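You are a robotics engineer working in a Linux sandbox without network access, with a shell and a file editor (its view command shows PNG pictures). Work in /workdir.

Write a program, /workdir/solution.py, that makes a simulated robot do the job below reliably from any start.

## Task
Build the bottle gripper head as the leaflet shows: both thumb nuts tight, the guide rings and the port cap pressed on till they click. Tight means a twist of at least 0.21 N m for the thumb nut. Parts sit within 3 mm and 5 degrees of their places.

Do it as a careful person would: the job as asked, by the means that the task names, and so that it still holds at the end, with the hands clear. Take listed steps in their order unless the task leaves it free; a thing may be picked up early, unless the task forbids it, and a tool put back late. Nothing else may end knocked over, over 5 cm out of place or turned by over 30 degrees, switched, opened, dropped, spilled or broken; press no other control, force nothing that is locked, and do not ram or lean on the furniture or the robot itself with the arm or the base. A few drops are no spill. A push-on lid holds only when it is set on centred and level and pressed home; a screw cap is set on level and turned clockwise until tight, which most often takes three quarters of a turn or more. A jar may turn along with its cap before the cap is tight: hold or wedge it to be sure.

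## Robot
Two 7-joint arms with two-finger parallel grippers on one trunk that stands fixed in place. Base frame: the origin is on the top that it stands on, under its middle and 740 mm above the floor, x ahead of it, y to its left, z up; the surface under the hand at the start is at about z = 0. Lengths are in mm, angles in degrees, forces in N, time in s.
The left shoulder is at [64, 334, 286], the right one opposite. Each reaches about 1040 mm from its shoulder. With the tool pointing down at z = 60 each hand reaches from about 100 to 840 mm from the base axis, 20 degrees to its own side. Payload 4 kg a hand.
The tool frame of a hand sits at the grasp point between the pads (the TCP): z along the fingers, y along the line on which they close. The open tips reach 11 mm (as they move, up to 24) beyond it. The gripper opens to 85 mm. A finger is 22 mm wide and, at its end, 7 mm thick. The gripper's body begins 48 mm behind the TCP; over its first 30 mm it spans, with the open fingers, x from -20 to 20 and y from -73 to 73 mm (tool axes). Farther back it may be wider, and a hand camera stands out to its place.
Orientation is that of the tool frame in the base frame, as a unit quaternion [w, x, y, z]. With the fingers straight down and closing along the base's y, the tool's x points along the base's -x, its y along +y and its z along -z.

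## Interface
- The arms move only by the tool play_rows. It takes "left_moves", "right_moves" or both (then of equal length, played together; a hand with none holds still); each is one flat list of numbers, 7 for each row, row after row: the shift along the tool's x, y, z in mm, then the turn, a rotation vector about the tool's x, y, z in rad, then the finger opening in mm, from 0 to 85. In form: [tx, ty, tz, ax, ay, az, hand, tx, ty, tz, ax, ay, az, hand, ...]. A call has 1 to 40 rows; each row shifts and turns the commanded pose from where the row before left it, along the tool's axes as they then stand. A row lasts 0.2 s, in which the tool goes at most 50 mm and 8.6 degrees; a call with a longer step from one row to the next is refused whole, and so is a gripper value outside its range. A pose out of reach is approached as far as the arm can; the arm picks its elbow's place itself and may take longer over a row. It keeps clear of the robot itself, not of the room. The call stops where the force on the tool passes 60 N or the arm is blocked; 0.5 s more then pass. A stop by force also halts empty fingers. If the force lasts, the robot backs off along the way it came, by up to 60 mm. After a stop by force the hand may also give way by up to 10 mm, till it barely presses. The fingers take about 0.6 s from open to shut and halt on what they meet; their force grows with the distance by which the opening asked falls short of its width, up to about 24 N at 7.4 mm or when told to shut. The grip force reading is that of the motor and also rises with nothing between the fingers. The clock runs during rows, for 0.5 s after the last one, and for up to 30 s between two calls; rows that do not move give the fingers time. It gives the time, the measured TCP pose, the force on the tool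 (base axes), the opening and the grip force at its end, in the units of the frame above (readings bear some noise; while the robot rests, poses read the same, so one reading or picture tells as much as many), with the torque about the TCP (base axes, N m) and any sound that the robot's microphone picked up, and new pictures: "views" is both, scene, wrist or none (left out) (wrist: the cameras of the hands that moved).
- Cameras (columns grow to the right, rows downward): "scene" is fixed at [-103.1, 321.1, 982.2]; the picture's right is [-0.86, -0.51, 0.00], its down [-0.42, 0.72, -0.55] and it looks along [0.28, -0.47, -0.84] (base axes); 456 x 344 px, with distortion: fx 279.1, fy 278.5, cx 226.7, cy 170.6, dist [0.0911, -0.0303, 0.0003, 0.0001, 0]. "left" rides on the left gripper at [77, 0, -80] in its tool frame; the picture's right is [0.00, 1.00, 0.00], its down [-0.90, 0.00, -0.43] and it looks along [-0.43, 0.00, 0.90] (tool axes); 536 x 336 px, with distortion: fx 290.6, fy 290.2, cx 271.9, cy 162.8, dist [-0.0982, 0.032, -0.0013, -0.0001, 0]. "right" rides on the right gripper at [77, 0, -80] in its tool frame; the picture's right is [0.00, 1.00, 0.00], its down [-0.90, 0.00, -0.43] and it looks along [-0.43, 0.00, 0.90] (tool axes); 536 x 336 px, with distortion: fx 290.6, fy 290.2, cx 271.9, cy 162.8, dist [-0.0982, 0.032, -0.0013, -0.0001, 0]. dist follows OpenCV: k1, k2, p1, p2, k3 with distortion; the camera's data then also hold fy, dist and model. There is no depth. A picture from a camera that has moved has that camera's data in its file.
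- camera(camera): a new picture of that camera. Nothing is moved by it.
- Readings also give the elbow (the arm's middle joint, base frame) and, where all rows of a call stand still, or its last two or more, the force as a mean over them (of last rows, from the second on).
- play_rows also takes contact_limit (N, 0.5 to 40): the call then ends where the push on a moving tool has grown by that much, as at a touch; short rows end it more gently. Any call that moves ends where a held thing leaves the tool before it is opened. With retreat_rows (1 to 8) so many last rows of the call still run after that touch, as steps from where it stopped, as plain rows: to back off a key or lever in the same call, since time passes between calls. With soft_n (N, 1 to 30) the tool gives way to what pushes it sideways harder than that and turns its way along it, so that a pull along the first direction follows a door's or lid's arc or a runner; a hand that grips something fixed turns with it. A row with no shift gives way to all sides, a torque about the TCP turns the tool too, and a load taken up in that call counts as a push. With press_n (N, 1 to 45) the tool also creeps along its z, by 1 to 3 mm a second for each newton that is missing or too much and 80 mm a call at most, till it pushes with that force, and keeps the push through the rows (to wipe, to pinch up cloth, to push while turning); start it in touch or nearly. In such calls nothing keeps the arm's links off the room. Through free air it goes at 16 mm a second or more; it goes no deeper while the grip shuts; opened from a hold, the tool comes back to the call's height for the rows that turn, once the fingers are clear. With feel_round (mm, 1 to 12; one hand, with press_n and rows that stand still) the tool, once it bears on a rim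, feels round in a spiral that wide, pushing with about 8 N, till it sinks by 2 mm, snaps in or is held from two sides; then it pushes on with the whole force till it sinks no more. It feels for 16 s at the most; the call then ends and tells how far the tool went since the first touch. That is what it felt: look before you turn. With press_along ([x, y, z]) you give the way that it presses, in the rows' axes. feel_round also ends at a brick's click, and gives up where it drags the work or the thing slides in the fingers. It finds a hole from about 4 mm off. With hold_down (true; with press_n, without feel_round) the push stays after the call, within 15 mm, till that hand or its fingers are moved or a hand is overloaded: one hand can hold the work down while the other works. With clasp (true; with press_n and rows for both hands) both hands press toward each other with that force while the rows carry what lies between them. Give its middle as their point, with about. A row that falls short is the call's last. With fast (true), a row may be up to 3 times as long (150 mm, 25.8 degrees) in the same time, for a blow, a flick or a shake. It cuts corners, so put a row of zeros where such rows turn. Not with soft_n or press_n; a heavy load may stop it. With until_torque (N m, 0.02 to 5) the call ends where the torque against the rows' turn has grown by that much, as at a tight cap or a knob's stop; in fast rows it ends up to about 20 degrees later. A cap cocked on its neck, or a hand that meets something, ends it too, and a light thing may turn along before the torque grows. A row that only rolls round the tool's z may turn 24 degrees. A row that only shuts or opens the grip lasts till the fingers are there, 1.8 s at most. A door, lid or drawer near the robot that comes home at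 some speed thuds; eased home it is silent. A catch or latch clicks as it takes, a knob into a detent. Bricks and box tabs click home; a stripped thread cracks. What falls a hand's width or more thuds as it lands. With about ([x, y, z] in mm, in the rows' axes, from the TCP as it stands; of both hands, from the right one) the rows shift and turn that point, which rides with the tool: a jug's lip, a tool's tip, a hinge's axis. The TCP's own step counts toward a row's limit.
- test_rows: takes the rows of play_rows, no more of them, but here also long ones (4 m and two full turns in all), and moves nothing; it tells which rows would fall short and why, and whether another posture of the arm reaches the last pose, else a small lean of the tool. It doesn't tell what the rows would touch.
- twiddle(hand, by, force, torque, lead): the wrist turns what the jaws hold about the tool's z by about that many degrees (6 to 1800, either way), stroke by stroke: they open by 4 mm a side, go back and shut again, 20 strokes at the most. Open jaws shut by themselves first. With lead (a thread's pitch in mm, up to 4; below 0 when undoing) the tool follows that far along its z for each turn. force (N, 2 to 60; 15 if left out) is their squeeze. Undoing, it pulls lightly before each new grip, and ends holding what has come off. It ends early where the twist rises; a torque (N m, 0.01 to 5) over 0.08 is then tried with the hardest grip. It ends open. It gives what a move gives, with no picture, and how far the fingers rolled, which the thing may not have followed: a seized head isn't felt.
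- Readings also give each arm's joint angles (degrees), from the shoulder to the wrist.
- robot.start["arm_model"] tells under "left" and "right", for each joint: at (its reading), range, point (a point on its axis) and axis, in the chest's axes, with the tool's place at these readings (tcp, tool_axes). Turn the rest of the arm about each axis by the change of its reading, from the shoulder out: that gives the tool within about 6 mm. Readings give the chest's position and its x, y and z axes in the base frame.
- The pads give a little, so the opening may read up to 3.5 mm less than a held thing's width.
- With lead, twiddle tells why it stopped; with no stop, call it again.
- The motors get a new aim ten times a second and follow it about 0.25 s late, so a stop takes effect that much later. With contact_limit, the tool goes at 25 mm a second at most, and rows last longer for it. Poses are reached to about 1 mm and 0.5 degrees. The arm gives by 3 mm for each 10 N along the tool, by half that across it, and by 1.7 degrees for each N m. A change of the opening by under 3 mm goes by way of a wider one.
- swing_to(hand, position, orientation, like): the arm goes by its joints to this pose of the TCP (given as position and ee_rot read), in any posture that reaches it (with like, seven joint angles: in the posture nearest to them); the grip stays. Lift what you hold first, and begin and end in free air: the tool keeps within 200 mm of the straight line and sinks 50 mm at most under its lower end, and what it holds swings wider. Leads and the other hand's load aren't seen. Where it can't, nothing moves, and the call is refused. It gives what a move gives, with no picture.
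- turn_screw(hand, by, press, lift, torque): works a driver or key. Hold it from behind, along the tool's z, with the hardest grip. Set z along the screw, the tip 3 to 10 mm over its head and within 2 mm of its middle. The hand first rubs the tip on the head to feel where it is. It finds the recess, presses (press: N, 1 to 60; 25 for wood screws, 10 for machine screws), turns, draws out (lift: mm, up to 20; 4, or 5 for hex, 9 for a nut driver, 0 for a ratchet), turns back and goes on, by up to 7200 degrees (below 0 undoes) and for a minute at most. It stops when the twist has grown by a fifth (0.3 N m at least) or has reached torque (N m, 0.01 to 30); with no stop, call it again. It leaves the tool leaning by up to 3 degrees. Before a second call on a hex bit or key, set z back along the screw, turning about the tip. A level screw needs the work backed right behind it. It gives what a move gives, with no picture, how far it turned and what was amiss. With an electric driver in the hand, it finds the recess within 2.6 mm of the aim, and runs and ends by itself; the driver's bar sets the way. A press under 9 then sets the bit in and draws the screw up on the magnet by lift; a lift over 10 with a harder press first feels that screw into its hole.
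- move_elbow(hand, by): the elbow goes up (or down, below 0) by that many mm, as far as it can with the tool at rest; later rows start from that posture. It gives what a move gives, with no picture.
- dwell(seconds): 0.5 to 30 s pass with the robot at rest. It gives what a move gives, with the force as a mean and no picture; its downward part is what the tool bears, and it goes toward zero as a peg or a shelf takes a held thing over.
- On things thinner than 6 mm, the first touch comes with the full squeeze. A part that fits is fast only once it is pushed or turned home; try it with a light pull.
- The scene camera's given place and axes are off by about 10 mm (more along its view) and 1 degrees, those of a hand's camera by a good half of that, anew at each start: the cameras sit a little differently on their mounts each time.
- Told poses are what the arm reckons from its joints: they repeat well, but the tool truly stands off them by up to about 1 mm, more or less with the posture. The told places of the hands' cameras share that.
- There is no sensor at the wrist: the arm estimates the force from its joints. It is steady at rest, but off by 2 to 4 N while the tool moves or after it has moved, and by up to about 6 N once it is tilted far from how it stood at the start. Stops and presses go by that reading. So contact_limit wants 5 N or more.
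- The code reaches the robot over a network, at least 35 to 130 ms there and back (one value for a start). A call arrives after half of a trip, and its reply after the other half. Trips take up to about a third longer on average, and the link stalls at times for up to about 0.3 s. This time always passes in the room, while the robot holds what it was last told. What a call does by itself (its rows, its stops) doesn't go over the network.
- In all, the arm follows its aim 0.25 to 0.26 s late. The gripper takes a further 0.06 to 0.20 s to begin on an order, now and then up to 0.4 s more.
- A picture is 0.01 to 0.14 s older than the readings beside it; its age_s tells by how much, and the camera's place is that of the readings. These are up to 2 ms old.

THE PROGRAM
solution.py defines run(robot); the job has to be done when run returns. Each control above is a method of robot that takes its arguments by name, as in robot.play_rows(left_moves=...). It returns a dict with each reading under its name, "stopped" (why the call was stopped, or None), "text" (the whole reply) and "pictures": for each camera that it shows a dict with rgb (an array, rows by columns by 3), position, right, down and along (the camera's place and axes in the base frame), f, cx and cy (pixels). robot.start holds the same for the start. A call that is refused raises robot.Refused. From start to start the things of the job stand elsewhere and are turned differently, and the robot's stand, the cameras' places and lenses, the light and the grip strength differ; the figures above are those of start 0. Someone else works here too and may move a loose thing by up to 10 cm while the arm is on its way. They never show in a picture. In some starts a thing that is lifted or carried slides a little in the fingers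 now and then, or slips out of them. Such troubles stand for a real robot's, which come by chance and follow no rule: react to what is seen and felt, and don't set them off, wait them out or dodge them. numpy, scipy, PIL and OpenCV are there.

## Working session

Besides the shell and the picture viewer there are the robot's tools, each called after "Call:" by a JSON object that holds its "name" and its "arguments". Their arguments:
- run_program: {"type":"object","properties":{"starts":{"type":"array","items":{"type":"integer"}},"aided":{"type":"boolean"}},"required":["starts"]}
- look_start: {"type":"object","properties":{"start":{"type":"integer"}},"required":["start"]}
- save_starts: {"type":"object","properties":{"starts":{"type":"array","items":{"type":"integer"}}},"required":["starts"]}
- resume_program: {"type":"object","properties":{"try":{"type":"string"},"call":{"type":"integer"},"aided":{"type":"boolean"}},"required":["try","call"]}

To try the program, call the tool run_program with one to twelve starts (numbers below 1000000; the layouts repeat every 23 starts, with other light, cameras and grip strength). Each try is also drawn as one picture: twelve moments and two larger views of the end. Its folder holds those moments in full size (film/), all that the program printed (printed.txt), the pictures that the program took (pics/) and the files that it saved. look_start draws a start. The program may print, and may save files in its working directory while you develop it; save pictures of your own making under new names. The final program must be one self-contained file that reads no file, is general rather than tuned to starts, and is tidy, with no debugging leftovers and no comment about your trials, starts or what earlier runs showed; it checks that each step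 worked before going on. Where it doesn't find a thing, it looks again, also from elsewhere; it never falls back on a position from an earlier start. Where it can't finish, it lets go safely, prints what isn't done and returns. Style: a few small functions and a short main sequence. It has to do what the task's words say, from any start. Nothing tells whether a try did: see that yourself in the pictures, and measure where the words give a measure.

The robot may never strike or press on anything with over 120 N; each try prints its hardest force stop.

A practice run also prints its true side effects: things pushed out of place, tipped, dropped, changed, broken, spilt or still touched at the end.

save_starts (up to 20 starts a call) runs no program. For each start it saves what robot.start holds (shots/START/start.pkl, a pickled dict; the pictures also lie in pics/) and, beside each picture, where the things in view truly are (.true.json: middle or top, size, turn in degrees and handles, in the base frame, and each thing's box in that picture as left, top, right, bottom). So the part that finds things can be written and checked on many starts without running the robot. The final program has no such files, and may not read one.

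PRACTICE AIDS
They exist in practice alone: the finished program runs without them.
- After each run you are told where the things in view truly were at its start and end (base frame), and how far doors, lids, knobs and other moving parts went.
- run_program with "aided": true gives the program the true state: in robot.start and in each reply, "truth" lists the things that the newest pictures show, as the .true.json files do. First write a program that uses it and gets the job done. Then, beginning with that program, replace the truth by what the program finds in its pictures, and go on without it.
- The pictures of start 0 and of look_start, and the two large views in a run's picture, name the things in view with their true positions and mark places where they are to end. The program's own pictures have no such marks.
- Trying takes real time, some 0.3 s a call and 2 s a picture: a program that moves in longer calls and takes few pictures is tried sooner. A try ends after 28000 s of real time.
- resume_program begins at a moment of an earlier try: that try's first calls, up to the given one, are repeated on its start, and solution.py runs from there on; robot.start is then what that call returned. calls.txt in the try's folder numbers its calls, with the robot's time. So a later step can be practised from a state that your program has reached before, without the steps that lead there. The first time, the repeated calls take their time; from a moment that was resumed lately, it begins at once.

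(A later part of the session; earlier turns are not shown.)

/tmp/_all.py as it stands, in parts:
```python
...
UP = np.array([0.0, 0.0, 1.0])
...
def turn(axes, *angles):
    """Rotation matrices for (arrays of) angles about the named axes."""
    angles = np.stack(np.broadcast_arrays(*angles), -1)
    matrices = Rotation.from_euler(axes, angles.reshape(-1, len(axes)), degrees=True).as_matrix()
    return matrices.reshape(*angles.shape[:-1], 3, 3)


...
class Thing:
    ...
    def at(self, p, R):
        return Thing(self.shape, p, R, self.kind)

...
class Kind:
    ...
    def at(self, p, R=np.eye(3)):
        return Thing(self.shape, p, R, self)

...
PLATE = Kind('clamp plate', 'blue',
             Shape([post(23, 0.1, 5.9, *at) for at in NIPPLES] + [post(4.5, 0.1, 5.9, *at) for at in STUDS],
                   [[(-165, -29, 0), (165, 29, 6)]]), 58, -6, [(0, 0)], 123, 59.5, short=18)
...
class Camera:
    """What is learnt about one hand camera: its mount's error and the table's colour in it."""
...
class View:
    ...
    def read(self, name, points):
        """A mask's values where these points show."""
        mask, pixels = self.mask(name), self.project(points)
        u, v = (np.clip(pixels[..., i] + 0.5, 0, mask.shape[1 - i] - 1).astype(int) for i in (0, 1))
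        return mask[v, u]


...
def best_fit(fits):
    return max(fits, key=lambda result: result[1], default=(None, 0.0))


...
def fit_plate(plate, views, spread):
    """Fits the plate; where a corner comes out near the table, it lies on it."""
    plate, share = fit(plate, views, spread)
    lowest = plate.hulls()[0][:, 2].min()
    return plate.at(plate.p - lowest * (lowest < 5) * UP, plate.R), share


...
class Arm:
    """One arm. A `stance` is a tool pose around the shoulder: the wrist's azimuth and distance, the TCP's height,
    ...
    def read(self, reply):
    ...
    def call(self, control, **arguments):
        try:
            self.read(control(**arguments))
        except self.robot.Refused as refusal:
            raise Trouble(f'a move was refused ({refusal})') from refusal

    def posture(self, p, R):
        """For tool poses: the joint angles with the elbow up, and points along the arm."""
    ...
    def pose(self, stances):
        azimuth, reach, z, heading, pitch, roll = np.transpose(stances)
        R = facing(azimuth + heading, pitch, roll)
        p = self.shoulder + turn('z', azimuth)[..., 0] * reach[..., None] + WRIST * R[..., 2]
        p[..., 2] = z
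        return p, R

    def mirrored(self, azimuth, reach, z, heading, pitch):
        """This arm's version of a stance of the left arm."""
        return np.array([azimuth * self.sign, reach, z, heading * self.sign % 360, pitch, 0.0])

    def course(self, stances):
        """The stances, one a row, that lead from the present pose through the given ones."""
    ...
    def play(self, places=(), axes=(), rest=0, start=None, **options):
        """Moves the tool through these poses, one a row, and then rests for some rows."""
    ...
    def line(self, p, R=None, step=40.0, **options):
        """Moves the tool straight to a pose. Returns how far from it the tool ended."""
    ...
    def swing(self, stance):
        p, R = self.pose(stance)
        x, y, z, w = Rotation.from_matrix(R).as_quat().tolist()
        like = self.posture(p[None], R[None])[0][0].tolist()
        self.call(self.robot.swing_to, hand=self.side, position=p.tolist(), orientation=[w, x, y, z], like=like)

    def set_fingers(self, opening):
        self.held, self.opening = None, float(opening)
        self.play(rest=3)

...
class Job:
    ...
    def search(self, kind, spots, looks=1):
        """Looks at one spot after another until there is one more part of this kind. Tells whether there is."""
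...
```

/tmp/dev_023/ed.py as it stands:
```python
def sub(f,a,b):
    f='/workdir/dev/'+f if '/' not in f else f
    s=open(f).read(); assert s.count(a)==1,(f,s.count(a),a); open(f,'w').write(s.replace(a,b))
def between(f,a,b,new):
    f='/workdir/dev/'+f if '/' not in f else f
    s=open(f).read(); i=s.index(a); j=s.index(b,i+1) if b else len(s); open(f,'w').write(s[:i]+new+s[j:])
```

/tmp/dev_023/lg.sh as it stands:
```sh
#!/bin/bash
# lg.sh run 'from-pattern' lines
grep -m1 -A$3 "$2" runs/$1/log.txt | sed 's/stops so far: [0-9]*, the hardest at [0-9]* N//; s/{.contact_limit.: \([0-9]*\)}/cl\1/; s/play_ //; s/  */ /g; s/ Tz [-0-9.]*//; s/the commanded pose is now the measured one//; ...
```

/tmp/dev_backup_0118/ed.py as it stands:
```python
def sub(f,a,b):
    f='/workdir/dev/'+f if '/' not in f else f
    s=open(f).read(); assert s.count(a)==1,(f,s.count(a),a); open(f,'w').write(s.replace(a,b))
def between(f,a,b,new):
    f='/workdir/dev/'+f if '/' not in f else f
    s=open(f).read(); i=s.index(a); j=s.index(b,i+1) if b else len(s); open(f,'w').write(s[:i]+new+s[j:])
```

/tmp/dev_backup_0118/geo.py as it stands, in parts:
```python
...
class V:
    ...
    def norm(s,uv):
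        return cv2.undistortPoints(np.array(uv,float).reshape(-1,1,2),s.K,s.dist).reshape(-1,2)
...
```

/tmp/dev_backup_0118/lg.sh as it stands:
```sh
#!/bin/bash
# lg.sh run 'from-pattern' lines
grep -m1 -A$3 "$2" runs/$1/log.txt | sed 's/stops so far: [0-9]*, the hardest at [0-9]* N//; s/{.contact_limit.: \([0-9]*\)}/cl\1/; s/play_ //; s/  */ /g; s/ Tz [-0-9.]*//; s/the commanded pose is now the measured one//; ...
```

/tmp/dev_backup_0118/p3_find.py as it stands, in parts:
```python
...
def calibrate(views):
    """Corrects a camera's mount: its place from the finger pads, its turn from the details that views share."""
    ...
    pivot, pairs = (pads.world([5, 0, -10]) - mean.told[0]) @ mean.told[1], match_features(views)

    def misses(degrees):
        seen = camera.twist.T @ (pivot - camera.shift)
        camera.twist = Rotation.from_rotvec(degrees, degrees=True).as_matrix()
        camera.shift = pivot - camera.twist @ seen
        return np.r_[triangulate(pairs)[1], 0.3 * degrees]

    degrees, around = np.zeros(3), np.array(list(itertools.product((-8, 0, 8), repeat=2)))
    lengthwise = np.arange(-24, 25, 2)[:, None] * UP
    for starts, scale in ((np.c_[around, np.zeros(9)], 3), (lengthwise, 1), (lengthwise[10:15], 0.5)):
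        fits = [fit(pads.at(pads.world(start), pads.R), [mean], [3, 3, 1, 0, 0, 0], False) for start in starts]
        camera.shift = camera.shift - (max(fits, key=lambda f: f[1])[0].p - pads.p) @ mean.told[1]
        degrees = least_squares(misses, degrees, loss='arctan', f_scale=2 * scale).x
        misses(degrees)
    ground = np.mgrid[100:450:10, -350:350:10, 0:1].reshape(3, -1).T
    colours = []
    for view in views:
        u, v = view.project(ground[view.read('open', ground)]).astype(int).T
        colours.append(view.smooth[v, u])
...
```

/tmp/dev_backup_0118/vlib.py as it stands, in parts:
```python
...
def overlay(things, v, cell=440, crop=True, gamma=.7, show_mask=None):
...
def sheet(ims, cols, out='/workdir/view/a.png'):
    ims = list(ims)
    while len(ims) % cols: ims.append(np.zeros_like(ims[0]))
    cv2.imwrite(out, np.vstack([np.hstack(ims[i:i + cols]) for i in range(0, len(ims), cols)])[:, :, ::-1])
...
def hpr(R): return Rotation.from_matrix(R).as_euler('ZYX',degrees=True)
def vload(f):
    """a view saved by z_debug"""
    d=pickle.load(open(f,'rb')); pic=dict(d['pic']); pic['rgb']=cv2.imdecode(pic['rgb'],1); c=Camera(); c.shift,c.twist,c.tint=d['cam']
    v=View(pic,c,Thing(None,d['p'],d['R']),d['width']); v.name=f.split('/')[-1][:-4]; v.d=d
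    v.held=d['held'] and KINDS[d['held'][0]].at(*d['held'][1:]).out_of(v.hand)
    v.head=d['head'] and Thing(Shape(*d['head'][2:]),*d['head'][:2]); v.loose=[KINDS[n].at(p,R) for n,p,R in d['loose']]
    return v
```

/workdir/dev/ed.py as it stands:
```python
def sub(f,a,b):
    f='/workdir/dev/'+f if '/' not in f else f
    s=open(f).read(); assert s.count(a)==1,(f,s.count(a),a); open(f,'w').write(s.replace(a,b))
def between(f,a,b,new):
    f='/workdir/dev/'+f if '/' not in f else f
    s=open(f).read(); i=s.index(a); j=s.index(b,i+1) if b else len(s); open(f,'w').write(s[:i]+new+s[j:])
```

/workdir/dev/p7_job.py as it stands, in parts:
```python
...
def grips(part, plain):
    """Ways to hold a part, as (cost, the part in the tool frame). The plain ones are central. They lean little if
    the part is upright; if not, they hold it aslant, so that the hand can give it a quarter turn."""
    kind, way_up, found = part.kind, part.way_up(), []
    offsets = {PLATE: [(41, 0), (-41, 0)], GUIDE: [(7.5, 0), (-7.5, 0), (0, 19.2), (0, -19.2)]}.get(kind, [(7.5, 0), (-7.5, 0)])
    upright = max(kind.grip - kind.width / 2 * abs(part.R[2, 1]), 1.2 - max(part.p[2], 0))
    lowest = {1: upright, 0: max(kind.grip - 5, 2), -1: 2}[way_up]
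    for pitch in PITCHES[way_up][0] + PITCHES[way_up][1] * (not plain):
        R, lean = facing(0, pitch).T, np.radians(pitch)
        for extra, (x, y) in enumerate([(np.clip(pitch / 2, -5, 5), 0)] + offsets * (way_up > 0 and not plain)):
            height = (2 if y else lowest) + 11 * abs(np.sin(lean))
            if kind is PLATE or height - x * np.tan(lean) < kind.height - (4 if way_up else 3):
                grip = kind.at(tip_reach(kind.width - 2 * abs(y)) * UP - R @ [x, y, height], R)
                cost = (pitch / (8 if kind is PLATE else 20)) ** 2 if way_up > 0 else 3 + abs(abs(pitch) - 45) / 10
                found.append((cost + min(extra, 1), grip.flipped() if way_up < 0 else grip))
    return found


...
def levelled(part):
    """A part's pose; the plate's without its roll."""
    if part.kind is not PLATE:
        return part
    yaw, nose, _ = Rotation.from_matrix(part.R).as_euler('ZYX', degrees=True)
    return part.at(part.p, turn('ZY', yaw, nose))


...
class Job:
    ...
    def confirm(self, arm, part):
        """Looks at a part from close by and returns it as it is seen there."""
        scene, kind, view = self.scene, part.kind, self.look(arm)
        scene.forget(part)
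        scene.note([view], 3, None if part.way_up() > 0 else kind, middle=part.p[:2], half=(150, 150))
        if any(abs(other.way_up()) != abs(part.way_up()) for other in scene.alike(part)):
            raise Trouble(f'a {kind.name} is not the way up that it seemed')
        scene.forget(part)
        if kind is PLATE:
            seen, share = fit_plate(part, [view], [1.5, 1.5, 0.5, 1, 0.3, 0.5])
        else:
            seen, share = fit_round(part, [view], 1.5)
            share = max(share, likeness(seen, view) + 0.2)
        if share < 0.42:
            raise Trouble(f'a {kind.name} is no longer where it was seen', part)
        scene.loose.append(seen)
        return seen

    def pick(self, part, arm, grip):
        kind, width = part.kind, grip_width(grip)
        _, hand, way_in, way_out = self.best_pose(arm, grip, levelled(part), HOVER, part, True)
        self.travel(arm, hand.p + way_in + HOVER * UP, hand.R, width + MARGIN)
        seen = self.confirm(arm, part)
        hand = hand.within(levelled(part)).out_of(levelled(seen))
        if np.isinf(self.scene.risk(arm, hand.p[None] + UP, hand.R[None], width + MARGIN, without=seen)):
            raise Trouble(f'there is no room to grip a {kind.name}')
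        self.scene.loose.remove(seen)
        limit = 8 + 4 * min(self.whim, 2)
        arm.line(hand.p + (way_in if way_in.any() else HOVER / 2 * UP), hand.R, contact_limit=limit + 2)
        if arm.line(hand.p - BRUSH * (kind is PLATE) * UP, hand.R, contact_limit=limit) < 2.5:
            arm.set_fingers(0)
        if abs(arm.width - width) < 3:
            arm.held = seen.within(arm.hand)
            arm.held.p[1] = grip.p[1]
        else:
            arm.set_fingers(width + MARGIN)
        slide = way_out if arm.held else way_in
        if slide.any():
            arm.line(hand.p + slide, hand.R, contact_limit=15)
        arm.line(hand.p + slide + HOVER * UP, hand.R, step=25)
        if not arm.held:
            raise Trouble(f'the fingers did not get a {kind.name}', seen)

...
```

View /workdir/view/a.png

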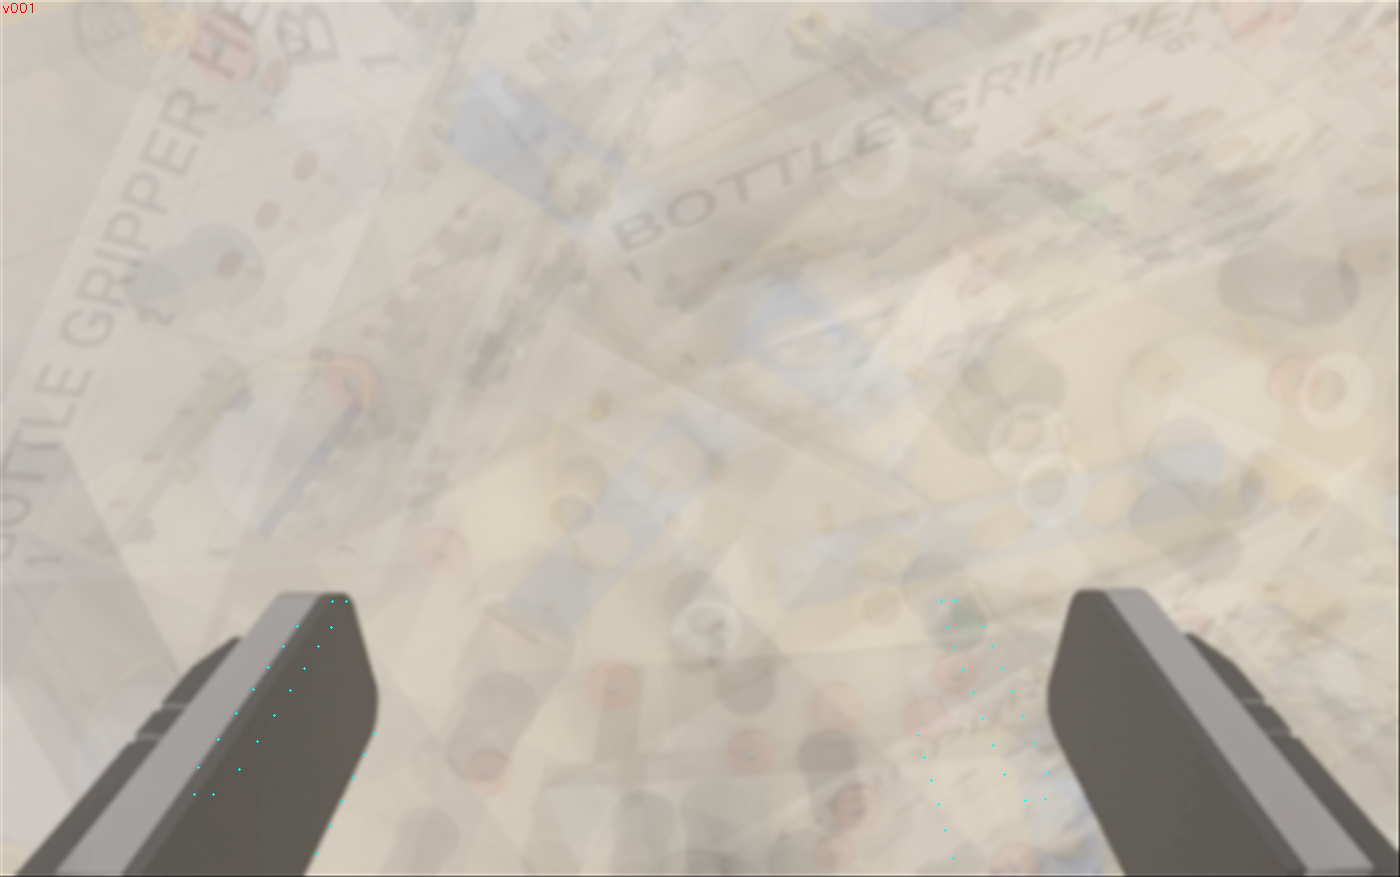

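```bash
cd /workdir; cat > /tmp/t22.py <<'E'
exec(open('dev/vlib.py').read())
_fit=fit; log=[]
def fit(*a):
    r=_fit(*a); log.append(r[1]); return r
rng=np.random.default_rng(int(sys.argv[1])); part=int(sys.argv[2])
for d in sorted(glob.glob('runs/03[345]_start*'))[part::2]:
  for side in 'lr':
    views=[vload(f'{d}/v{n:03d}.pkl') for n in (range(1,9) if side=='l' else range(9,17))]
    res=[]
    for rep in range(2):
        c=Camera(); extra=rng.normal(0,[4,4,5])*rep
        for v in views: v.camera=c; v.masks={}; v.told=(v.told[0]+v.told[1]@extra,v.told[1])
        log.clear(); t=time.process_time()
        calibrate(views); res.append((c.shift+extra,max(log[-5:]),extra))
    print(d[5:],side,res[0][0],'share %.2f %.2f'%(res[0][1],res[1][1]),'raw',res[1][0]-res[1][2],'diff %.1f'%np.linalg.norm(res[0][0]-res[1][0]),'cpu %.1f'%(time.process_time()-t),flush=True)
E
python3 - <<'E'
exec(open('dev/ed.py').read())
sub('dev/p3_find.py','''    degrees, around = np.zeros(3), np.array(list(itertools.product((-8, 0, 8), repeat=2)))
    lengthwise = np.arange(-24, 25, 2)[:, None] * UP
    for starts, scale in ((np.c_[around, np.zeros(9)], 3), (lengthwise, 1), (lengthwise[10:15], 0.5)):
''','''    degrees, around = np.zeros(3), np.mgrid[-21:22:7, -14:15:7, -24:25:8].reshape(3, -1).T
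    lengthwise = np.arange(-24, 25, 2)[:, None] * UP
    for starts, scale in ((around, 3), (lengthwise, 1), (lengthwise[10:15], 0.5)):
''')
E
export OMP_NUM_THREADS=1; (python3 /tmp/t22.py 0 0 > /tmp/o0.txt &  python3 /tmp/t22.py 1 1 > /tmp/o1.txt; wait); sort /tmp/o0.txt /tmp/o1.txt
```

```text
033_start46 l [ 1.87  3.39 -4.46] share 1.00 1.00 raw [ 1.46  5.53 -6.32] diff 0.1 cpu 2.6
033_start46 r [1.34 1.08 1.11] share 1.00 1.00 raw [6.4  3.57 0.91] diff 0.0 cpu 2.6
033_start47 l [ 0.29  0.03 -7.39] share 1.00 1.00 raw [ 5.51 -3.53 -9.85] diff 0.2 cpu 2.6
033_start47 r [ -0.44   1.45 -13.89] share 1.00 1.00 raw [ -1.63   1.35 -16.64] diff 0.0 cpu 2.4
033_start48 l [1.81 2.42 2.86] share 1.00 1.00 raw [4.74 4.6  4.45] diff 0.0 cpu 3.0
033_start48 r [-4.05 -3.19 -1.78] share 0.92 0.97 raw [-9.54 -0.42 -3.79] diff 0.3 cpu 2.7
033_start49 l [-2.48 -1.92  8.92] share 0.85 0.85 raw [-4.88 -2.08 10.38] diff 0.0 cpu 2.5
033_start49 r [ 9.58 -6.   -8.48] share 1.00 1.00 raw [ 10.67 -11.19 -13.51] diff 0.0 cpu 2.6
033_start50 l [ 3.37 -2.7  -9.15] share 1.00 1.00 raw [  7.04  -0.87 -10.25] diff 0.0 cpu 2.5
033_start50 r [-1.24  1.6   0.12] share 0.86 0.86 raw [-3.4   0.89 -2.07] diff 0.4 cpu 2.3
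033_start51 l [-0.95 -6.21 -9.68] share 1.00 1.00 raw [  0.73  -7.07 -10.77] diff 0.0 cpu 2.8
033_start51 r [ 0.31 -6.24 -7.09] share 0.97 0.97 raw [ -7.87  -8.83 -10.48] diff 0.1 cpu 2.6
033_start52 l [ 3.16 -1.83  1.5 ] share 0.97 0.97 raw [-2.83  3.22 -6.08] diff 0.0 cpu 2.5
033_start52 r [ 6.99  5.96 14.64] share 0.97 0.97 raw [8.23 0.12 4.84] diff 0.0 cpu 2.8
033_start53 l [-3.37  6.26 -0.74] share 1.00 1.00 raw [-3.83 11.18  2.66] diff 0.0 cpu 2.3
033_start53 r [  4.37   2.93 -11.73] share 1.00 1.00 raw [ 3.98  2.79 -9.2 ] diff 0.0 cpu 3.0
033_start54 l [1.85 0.3  4.91] share 0.97 0.97 raw [6.63 0.33 1.66] diff 0.1 cpu 2.9
033_start54 r [-0.28  0.11  3.82] share 1.00 1.00 raw [-3.07  4.84  7.18] diff 0.1 cpu 2.6
033_start55 l [-5.96  2.02 -0.8 ] share 1.00 1.00 raw [-2.69 -0.93  1.82] diff 0.1 cpu 3.2
033_start55 r [0.81 2.08 7.1 ] share 0.92 0.92 raw [0.87 7.07 8.66] diff 0.0 cpu 2.5
033_start56 l [-3.88  0.64  4.84] share 0.98 0.98 raw [-1.88 -0.69  6.12] diff 0.0 cpu 2.4
033_start56 r [9.47 2.52 4.35] share 1.00 1.00 raw [18.42  2.38  0.96] diff 0.2 cpu 2.9
033_start57 l [-1.69 -2.48  9.88] share 0.92 0.92 raw [ 2.75 -3.28 12.22] diff 0.0 cpu 2.9
033_start57 r [-0.94 -0.14 -2.96] share 1.00 1.00 raw [-1.89 -5.02 -1.48] diff 0.1 cpu 3.3
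034_start58 l [ 2.59 -6.92 -8.21] share 1.00 1.00 raw [  7.87  -4.28 -12.88] diff 0.0 cpu 2.6
034_start58 r [  1.91  -2.38 -16.57] share 1.00 1.00 raw [  4.44  -0.88 -11.17] diff 0.1 cpu 2.6
034_start59 l [ 7.33 -0.63 11.28] share 0.94 0.94 raw [ 3.75  0.74 18.68] diff 0.0 cpu 2.6
034_start59 r [-0.02  3.21  2.04] share 1.00 1.00 raw [-0.79  9.74  7.96] diff 0.1 cpu 2.8
034_start60 l [-3.97  6.06  6.95] share 1.00 1.00 raw [-9.17  9.1  -1.51] diff 0.0 cpu 2.8
034_start60 r [ 4.73 -6.16  2.28] share 0.94 0.94 raw [ 7.65 -7.15 -2.88] diff 0.0 cpu 3.1
034_start61 l [4.75 3.75 7.47] share 1.00 0.95 raw [4.75 1.96 5.13] diff 0.0 cpu 2.5
034_start61 r [-9.38  3.19  4.36] share 1.00 1.00 raw [-8.34 -1.01 15.55] diff 0.1 cpu 2.5
034_start62 l [2.05 6.53 5.33] share 1.00 1.00 raw [7.64 4.54 0.38] diff 0.0 cpu 2.5
034_start62 r [1.92 3.79 2.79] share 0.91 0.91 raw [ 7.06  6.63 -0.37] diff 0.1 cpu 2.7
034_start63 l [ 0.53 -0.65 -0.45] share 1.00 1.00 raw [-0.83  1.96 -4.7 ] diff 0.1 cpu 2.3
034_start63 r [ 5.7  -3.51 16.72] share 0.70 0.70 raw [ 4.16 -0.   24.29] diff 0.0 cpu 2.6
034_start64 l [-1.67  2.57 12.01] share 0.88 0.92 raw [-2.1   2.87 11.01] diff 0.0 cpu 2.4
034_start64 r [2.87 5.02 4.18] share 0.86 0.86 raw [-0.05  1.64 -1.62] diff 0.0 cpu 2.6
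034_start65 l [0.53 0.56 5.34] share 1.00 1.00 raw [-0.09  1.31  1.26] diff 0.2 cpu 2.7
034_start65 r [-1.84  1.91 -4.27] share 1.00 1.00 raw [-3.72  6.06 -7.7 ] diff 0.1 cpu 2.8
034_start66 l [-2.81 -0.99 15.51] share 0.91 0.91 raw [ 2.9  -0.45 19.37] diff 0.0 cpu 3.1
034_start66 r [-0.8  -2.95  0.8 ] share 0.97 0.97 raw [ 3.32  1.22 -0.56] diff 0.0 cpu 2.5
034_start67 l [  4.49  -3.12 -11.48] share 1.00 1.00 raw [  1.99 -13.3   -6.62] diff 0.2 cpu 2.5
034_start67 r [ 1.15  4.72 -3.69] share 1.00 1.00 raw [ 3.18  6.12 -6.37] diff 0.0 cpu 2.5
034_start68 l [-0.11 -3.32  2.37] share 0.97 0.97 raw [-4.26 -8.94 -3.37] diff 0.0 cpu 2.5
034_start68 r [  3.24   1.15 -12.04] share 1.00 1.00 raw [  1.55  -0.33 -14.03] diff 0.1 cpu 2.8
034_start69 l [0.07 3.79 5.57] share 1.00 1.00 raw [ 3.45  5.07 10.41] diff 0.1 cpu 2.9
034_start69 r [-3.83  5.08  5.94] share 1.00 1.00 raw [-9.69  5.28  6.22] diff 0.0 cpu 2.6
035_start66 l [-2.67 -1.   15.64] share 0.91 0.91 raw [-2.24  2.22 10.24] diff 0.0 cpu 3.2
035_start66 r [-1.3  -3.61  0.81] share 0.97 0.97 raw [ 0.74 -3.58  8.33] diff 0.1 cpu 2.5
035_start70 l [  0.25   3.66 -10.57] share 1.00 1.00 raw [-1.46  2.62 -5.04] diff 0.3 cpu 2.9
035_start70 r [ 3.24  7.4  -2.22] share 1.00 1.00 raw [  6.85   8.96 -10.35] diff 0.0 cpu 2.8
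035_start71 l [-3.66  5.54  0.91] share 1.00 1.00 raw [5.94 3.47 2.39] diff 0.0 cpu 2.5
035_start71 r [-0.31  2.17  0.57] share 1.00 1.00 raw [-0.13  1.82  7.9 ] diff 0.1 cpu 3.0
035_start72 l [-2.97  0.8  -4.49] share 1.00 1.00 raw [-2.95 -2.8  -3.36] diff 0.1 cpu 2.7
035_start72 r [ 2.51 -0.6  10.46] share 0.89 0.89 raw [-0.11 -8.39  9.19] diff 0.3 cpu 2.7
035_start73 l [-3.08  1.18  5.36] share 0.97 0.97 raw [-3.28 -2.48  3.5 ] diff 0.0 cpu 2.9
035_start73 r [8.05 4.92 0.08] share 0.91 0.95 raw [ 3.91 12.65  1.31] diff 0.0 cpu 2.7
035_start74 l [ 8.51 -4.94  7.64] share 0.89 0.89 raw [ 8.06 -4.81  6.73] diff 0.0 cpu 2.6
035_start74 r [-5.09 -2.14  0.71] share 0.97 0.97 raw [-0.39 -4.76 -5.64] diff 0.2 cpu 2.9
035_start75 l [-5.69 -2.23 -2.48] share 1.00 1.00 raw [-4.89 -0.48 -5.13] diff 0.0 cpu 2.3
035_start75 r [ 0.42  0.59 14.29] share 0.94 0.94 raw [ 2.32  8.37 20.81] diff 0.0 cpu 3.5
035_start76 l [-1.39  2.57 -3.29] share 1.00 1.00 raw [-12.89  -0.95   2.36] diff 0.1 cpu 2.5
035_start76 r [ 2.16 10.97  2.87] share 1.00 1.00 raw [ 1.49 12.89 -3.47] diff 0.2 cpu 2.9
035_start77 l [ 1.91  1.83 10.53] share 0.94 0.94 raw [-4.64  6.96 13.45] diff 0.0 cpu 2.6
035_start77 r [8.62 3.12 1.62] share 0.91 0.91 raw [11.07  9.54 -2.04] diff 0.0 cpu 2.5
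035_start78 l [ 2.84 -2.14 -3.21] share 1.00 1.00 raw [ 9.33 -6.58 -4.07] diff 0.0 cpu 2.6
035_start78 r [-0.58  2.22  4.22] share 1.00 1.00 raw [-8.66  6.48  2.35] diff 0.0 cpu 2.4
035_start79 l [ 0.63 -1.42 -2.12] share 1.00 1.00 raw [ 5.78  0.48 -9.04] diff 0.0 cpu 2.5
035_start79 r [  1.02  -2.97 -13.26] share 1.00 1.00 raw [ -1.4   -2.26 -16.15] diff 0.1 cpu 2.9
035_start80 l [-0.01  3.45 23.84] share 0.82 0.82 raw [-7.48  7.32 25.34] diff 0.0 cpu 2.7
035_start80 r [ 0.55 -1.52  2.16] share 0.97 0.97 raw [ 2.8  -0.98  8.01] diff 0.0 cpu 2.6
```

```bash
cd /workdir; sed -i 's/np.mgrid\[-21:22:7, -14:15:7, -24:25:8\]/np.mgrid[-21:22:7, -14:15:7, -32:33:8]/' dev/p3_find.py; dev/lg.sh 035_start75 "MOUNT (clamp" 24 220; python3 - <<'E'
exec(open('dev/vlib.py').read())
import re
L=open('runs/035_start75/log.txt').read()
n=int(re.search(r'MOUNT \(clamp.*?picture v(\d+)',L,re.S).group(1)); print(n)
v=vload(f'runs/035_start75/v{n:03d}.pkl'); print([t for t in v.d['truth'] if 'plate' in t['name']])
pl=[t for t in v.loose if t.kind is PLATE][0]; print(pl.p,hpr(pl.R))
s,sh=fit_plate(pl,[v],[1.5,1.5,.5,1,.3,.5]); print(s.p,hpr(s.R),sh)
s2,sh=fit_plate(pl,[v],[1.5,1.5,2,4,1,.5]); print(s2.p,hpr(s2.R),sh)
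sheet([overlay([s],v,800,False),overlay([s2],v,800,False)],2)
E
```

```text
 275.5 MOUNT (clamp plate, [ 0. 0. 59.5])
 275.5 plan -> (<clamp plate [ 418.3 -158.4 10.3] [86.4 1. 14.7]>, right, <clamp plate [ 0. 0. 10.7] [180. 0. 180.]>, <clamp plate [360. 80. 0.] [45. 0. 0.]>) cpu 5.7
 275.5 PICK (<clamp plate [ 418.3 -158.4 10.3] [86.4 1. 14.7]>, right, <clamp plate [ 0. 0. 10.7] [180. 0. 180.]>)
 285.4 #138 r 17 [ 419.1 -159.2 91.2] [-93.7 1. -0.3] w 55.2 F [ 0.4 -1.2 1. ] j3 -36 f0 
 286.8 #139 r 3 [ 419.3 -159.2 91. ] [-93.8 1.1 -0.2] w 68.0 F [-0.2 -0.9 0.5] j3 -36 f0 
 286.8 picture v035 #140 pick
 286.8 fit in confirm <clamp plate [ 418.3 -158.4 10.3] [86.4 1. 14.7]> moved [-1.4 1. 0.1] [ 0.3 0.1 -0.2] share 0.70
 289.1 #141 r 1 {'contact_limit': 10.0} [ 417.4 -159.4 57.1] [-93.8 1.1 -0.2] w 68.0 F [ 0.4 -1. 1.4] j3 -32 f0 
 291.2 #142 r 1 {'contact_limit': 8.0} [ 417.2 -159.7 19.7] [-93.8 1.1 0. ] w 68.0 F [ 0.5 -0.4 1. ] j3 -28 f0 
 292.9 #143 r 3 [ 420.1 -159.3 24.7] [-93.1 0.9 0.9] w 6.7 F [ 3.8 -1.2 1.9] j3 -28 f22 STOP stopped in row 3 (right hand): the held thing left the tool; 
 295.5 #144 r 3 [ 421.2 -159.4 24.6] [-92.1 0.9 0.9] w 68.0 F [ 0.4 -0.5 1.7] j3 -28 f0 
 296.7 #145 r 3 [ 414. -158.5 90.7] [-95.1 1.1 -0.2] w 68.0 F [ 1.4 -0.9 0.3] j3 -35 f0 
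 296.7 TROUBLE in pick the fingers did not get a clamp plate
 296.7 SHOWS (clamp plate, [ 0. 0. 59.5])
 296.7 picture v036 #146 shows
 296.7 presence 0.00
 300.3 #147 r 14 [ 308.1 -299.2 297.2] [179.8 4.9 0.2] w 68.0 F [ 0.1 -1.1 1.3] j3 -25 f0 
 301.9 #148 r 3 [ 308.3 -299.1 297. ] [179.9 5. 0.2] w 84.8 F [ 0.2 -1. 0.6] j3 -25 f0 
 301.9 picture v037 #149 shows
 301.9 presence 0.42
 305.0 #150 r 6 [ 342.1 -236. 277.9] [-140.3 19.8 0.2] w 84.8 F [-0.3 1.1 0.8] j3 -38 f0 
 305.0 picture v038 #151 shows
 305.0 presence 0.45
 305.0 shows -> False cpu 1.0
 305.0 SEARCH (clamp plate, ([ 417.3 -159.8 10.9], [ 417.3 -159.8 10.9]))
35
[{'name': 'clamp plate', 'centre': [418.0, -160.0, 16.0], 'size': [330.0, 58.0, 6.0], 'yaw': -94.0, 'tilt': 19, 'foot_top_z': [0.0, 32.0]}]
[ 418.34 -158.45   10.3 ] [86.38  1.02 14.7 ]
[ 417.32 -159.7    10.89] [86.19  1.18 14.98] 0.6975136
[ 417.46 -159.47   13.05] [86.23  1.28 18.82] 0.92462313
```

View /workdir/view/a.png

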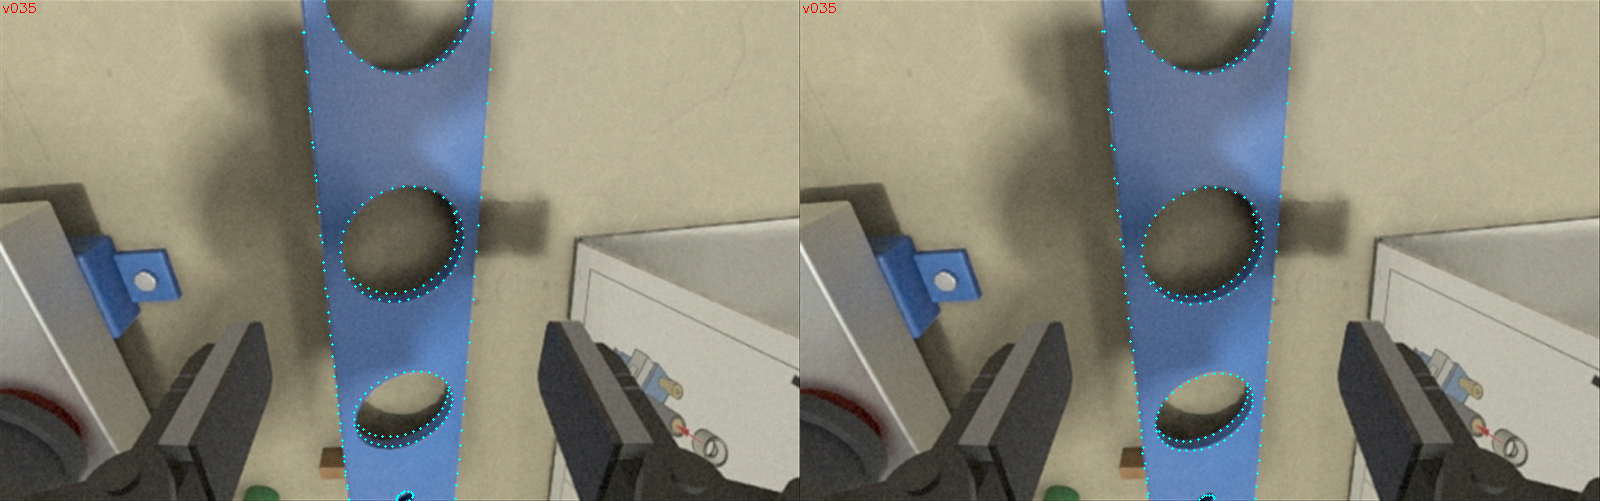

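```bash
cd /workdir; python3 - <<'E'
exec(open('dev/ed.py').read())
f='dev/p7_job.py'
sub(f,'''    upright = max(kind.grip - kind.width / 2 * abs(part.R[2, 1]), 1.2 - max(part.p[2], 0))
''','''    roll = abs(levelled(part).R[2, 1])
    upright = max(kind.grip - kind.width / 2 * (abs(part.R[2, 1]) - roll), 1.2 - max(part.p[2], 0) + 36 * roll)
''')
sub(f,'''    """A part's pose; the plate's without its roll."""
    if part.kind is not PLATE:
        return part
    yaw, nose, _ = Rotation.from_matrix(part.R).as_euler('ZYX', degrees=True)
    return part.at(part.p, turn('ZY', yaw, nose))
''','''    """A part's pose as the fingers follow it. They take a leaning plate by its corners, with less roll than it has."""
    if part.kind is not PLATE:
        return part
    yaw, nose, roll = Rotation.from_matrix(part.R).as_euler('ZYX', degrees=True)
    return part.at(part.p, turn('ZYX', yaw, nose, roll - np.clip(roll, -8, 8)))
''')
sub(f,'''            seen, share = fit_plate(part, [view], [1.5, 1.5, 0.5, 1, 0.3, 0.5])
''','''            seen, share = best_fit([fit_plate(part, [view], [1.5, 1.5, doubt, 2 * doubt, doubt / 2, 0.5]) for doubt in (0.5, 2)])
''')
sub(f,'''            arm.set_fingers(0)
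        if abs(arm.width - width) < 3:''','''            arm.set_fingers(width - 12)
        if abs(arm.width - width) < 3:''')
E
cp solution.py /tmp/solution_dev.py
cat > solution.py <<'E'
import numpy as np
def show(tag,d): print(tag, 't', d['t'], d['right_position'], d['right_ee_rot'], 'J', d['right_joint angles'], 'elbow', d['right_elbow'], 'w', d['right_grip_width'], d['stopped'], d['text'].split('\n')[-1][:150] if 'chest' not in d['text'].split('\n')[-1] else '')
def run(robot):
    d=robot.start; show('start',d)
    print(robot.test_rows(right_moves=[0,0,0,0,0,0,0])['text'][:400])
    for by in (300,300):
        try: d=robot.move_elbow(hand='right',by=by); show('elbow',d); print([l for l in d['text'].split('\n') if not l.startswith(('left_','right_','chest'))])
        except robot.Refused as e: print('refused',e)
    for k in range(3):
        d=robot.play_rows(right_moves=[0,0,0,0,0,0,0]*3); show('rest',d)
E
```

```text
(no output)
```

Call:
{"name": "resume_program", "arguments": {"try": "035_start71", "call": 495, "aided": true}}

```text
start 71: the program ran to its end; ended at 1137 s after 6 calls; force stops 0; side effects: head port cap is still touched; picture: runs/036_start71/film.png
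truly, at the start (base frame, mm): buffer ring middle [216.0, 30.0, 4.0], turned 50.0 degrees; gripper bell middle [42.0, -97.0, 35.0], turned -102.0 degrees; rubber liner middle [180.0, -772.0, 26.0], turned -39.0 degrees; buffer ring middle [122.0, 144.0, 4.0], turned -20.0 degrees; gripper bell middle [130.0, 53.0, 35.0], turned -70.0 degrees; rubber liner middle [197.0, -382.0, 26.0], turned -91.0 degrees; buffer ring middle [150.0, -104.0, 4.0], turned -27.0 degrees; gripper bell middle [389.0, 44.0, 35.0], turned 84.0 degrees; rubber liner middle [351.0, -672.0, 26.0], turned -35.0 degrees; clamp plate middle [350.0, -179.0, 11.0], turned -100.0 degrees; guide ring middle [136.0, -224.0, 10.0], turned 142.0 degrees; guide ring middle [119.0, -692.0, 10.0], turned 170.0 degrees; thumb nut middle [381.0, -381.0, 14.0], turned -10.0 degrees; port cap middle [428.0, -512.0, 12.0], turned -141.0 degrees; leaflet middle [538.0, -212.0, 133.0], turned -88.0 degrees; safety goggles middle [580.0, -850.0, 37.0], turned -75.0 degrees
truly, at the end (base frame, mm): gripper bell middle [265.0, -383.0, 88.0], turned 179.0 degrees; rubber liner middle [264.0, -300.0, 97.0], turned 61.0 degrees; gripper bell middle [265.0, -218.0, 88.0], turned -71.0 degrees; rubber liner middle [265.0, -383.0, 97.0], turned -149.0 degrees; gripper bell middle [265.0, -300.0, 88.0], turned 83.0 degrees; rubber liner middle [264.0, -218.0, 97.0], turned -27.0 degrees; clamp plate middle [265.0, -301.0, 62.0], turned -90.0 degrees; guide ring middle [265.0, -383.0, 125.0], turned 142.0 degrees; guide ring middle [265.0, -218.0, 125.0], turned 96.0 degrees; guide ring middle [265.0, -300.0, 125.0], turned -101.0 degrees; thumb nut middle [265.0, -153.0, 79.0], turned 66.0 degrees; thumb nut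 middle [265.0, -447.0, 79.0], turned -135.0 degrees; port cap middle [309.0, -73.0, 317.0], turned -117.0 degrees; leaflet middle [538.0, -212.0, 133.0], turned -88.0 degrees
start t 1130.5 [309.5, -72.9, 340.3] [0.029, 0.87, 0.489, -0.054] J [172.5, -39.7, 82.4, 89.2, 35.9, 101.5, -29.7] elbow [323.0, -352.9, 614.3] w 21.7 None 
every row is in reach
elbow t 1132.3 [309.5, -72.8, 340.2] [0.029, 0.87, 0.489, -0.054] J [175.2, -21.1, 110.4, 89.2, 18.9, 90.5, -7.0] elbow [207.2, -327.8, 681.1] w 21.7 None 
['t: 1132.3', 'right hand out of reach, approached as far as the arm can: row 1']
elbow t 1133.2 [309.4, -72.8, 340.1] [0.029, 0.87, 0.489, -0.054] J [175.2, -21.2, 110.4, 89.1, 19.0, 90.5, -7.0] elbow [207.1, -327.9, 680.0] w 21.7 None 
['t: 1133.2', 'right hand out of reach, approached as far as the arm can: row 1']
rest t 1134.4 [309.4, -72.8, 340.1] [0.029, 0.87, 0.489, -0.054] J [175.2, -21.1, 110.4, 89.1, 19.0, 90.5, -7.0] elbow [207.1, -327.9, 680.0] w 21.7 None 
rest t 1135.5 [309.5, -72.8, 340.1] [0.029, 0.87, 0.489, -0.054] J [175.2, -21.1, 110.4, 89.1, 19.0, 90.5, -7.0] elbow [207.1, -327.9, 680.0] w 21.7 None 
rest t 1136.7 [309.4, -72.8, 340.1] [0.029, 0.87, 0.489, -0.054] J [175.2, -21.1, 110.4, 89.1, 19.0, 90.5, -7.0] elbow [207.1, -327.9, 680.0] w 21.7 None
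```

```bash
cd /workdir; cat > /tmp/x3.py <<'E'

def run(robot):
    arm=Arm(robot,'right'); arm.opening=0
    def show(tag):
        d=robot.play_rows(right_moves=[0.]*7); print(tag,'t',d['t'],d['right_position'],'J',d['right_joint angles'],'elbow',d['right_elbow'],'nominal',arm.posture(arm.hand.p[None],arm.hand.R[None])[0][0].round())
    show('start')
    neutral=arm.mirrored(30,310,420,180,0)
    arm.line(arm.hand.p+80*UP); show('lifted')
    p,R=arm.pose(arm.course([neutral])[1:]); arm.play(p,R); show('neutral by rows')
    for k in range(2):
        try: arm.swing(neutral); show('swung'); break
        except Trouble as e: print(e)
        arm.call(robot.move_elbow,hand='right',by=200); show('elbow')
E
cat dev/p[0-9]_*.py /tmp/x3.py > solution.py
```

```text
(no output)
```

Call:
{"name": "resume_program", "arguments": {"try": "035_start71", "call": 495, "aided": true}}

```text
start 71: the program ran to its end; ended at 1145 s after 7 calls; force stops 0; side effects: head port cap is still touched; picture: runs/037_start71/film.png
truly, at the start (base frame, mm): buffer ring middle [216.0, 30.0, 4.0], turned 50.0 degrees; gripper bell middle [42.0, -97.0, 35.0], turned -102.0 degrees; rubber liner middle [180.0, -772.0, 26.0], turned -39.0 degrees; buffer ring middle [122.0, 144.0, 4.0], turned -20.0 degrees; gripper bell middle [130.0, 53.0, 35.0], turned -70.0 degrees; rubber liner middle [197.0, -382.0, 26.0], turned -91.0 degrees; buffer ring middle [150.0, -104.0, 4.0], turned -27.0 degrees; gripper bell middle [389.0, 44.0, 35.0], turned 84.0 degrees; rubber liner middle [351.0, -672.0, 26.0], turned -35.0 degrees; clamp plate middle [350.0, -179.0, 11.0], turned -100.0 degrees; guide ring middle [136.0, -224.0, 10.0], turned 142.0 degrees;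 guide ring middle [119.0, -692.0, 10.0], turned 170.0 degrees; thumb nut middle [381.0, -381.0, 14.0], turned -10.0 degrees; port cap middle [428.0, -512.0, 12.0], turned -141.0 degrees; leaflet middle [538.0, -212.0, 133.0], turned -88.0 degrees; safety goggles middle [580.0, -850.0, 37.0], turned -75.0 degrees
truly, at the end (base frame, mm): gripper bell middle [265.0, -383.0, 88.0], turned 179.0 degrees; rubber liner middle [264.0, -300.0, 97.0], turned 61.0 degrees; gripper bell middle [265.0, -218.0, 88.0], turned -71.0 degrees; rubber liner middle [265.0, -383.0, 97.0], turned -149.0 degrees; gripper bell middle [265.0, -300.0, 88.0], turned 83.0 degrees; rubber liner middle [264.0, -218.0, 97.0], turned -27.0 degrees; clamp plate middle [265.0, -301.0, 62.0], turned -90.0 degrees; guide ring middle [265.0, -383.0, 125.0], turned 142.0 degrees; guide ring middle [265.0, -218.0, 125.0], turned 96.0 degrees; guide ring middle [265.0, -300.0, 125.0], turned -101.0 degrees; thumb nut middle [265.0, -153.0, 79.0], turned 66.0 degrees; thumb nut middle [265.0, -447.0, 79.0], turned -135.0 degrees; port cap middle [330.0, -486.0, 399.0], turned 152.0 degrees; miniature bottle middle [220.0, 837.0, 69.0], turned -90.0 degrees
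start t 1131.3 [309.5, -72.7, 340.2] J [172.7, -39.7, 82.5, 89.1, 36.0, 101.6, -29.7] elbow [323.0, -352.9, 614.3] nominal [47. 12.  0. 87.  1. 88. 12.]
lifted t 1133.1 [309.4, -73.2, 419.9] J [174.2, -31.3, 87.8, 75.2, 29.7, 110.4, -20.3] elbow [272.9, -340.2, 648.9] nominal [ 47.  11.   0.  73.   1. 102.  12.]
neutral by rows t 1138.3 [330.1, -484.8, 419.3] J [76.4, -28.1, 67.7, 87.9, 26.4, 101.9, -35.0] elbow [23.9, -520.0, 659.9] nominal [-30.  -0.  -0.  86.  -0.  94.   0.]
swung t 1144.5 [328.2, -485.1, 420.4] J [-17.5, -1.1, 12.6, 86.8, 0.2, 93.9, -0.1] elbow [52.0, -333.0, 707.0] nominal [-30.  -1.  -0.  86.  -0.  94.   0.]
```

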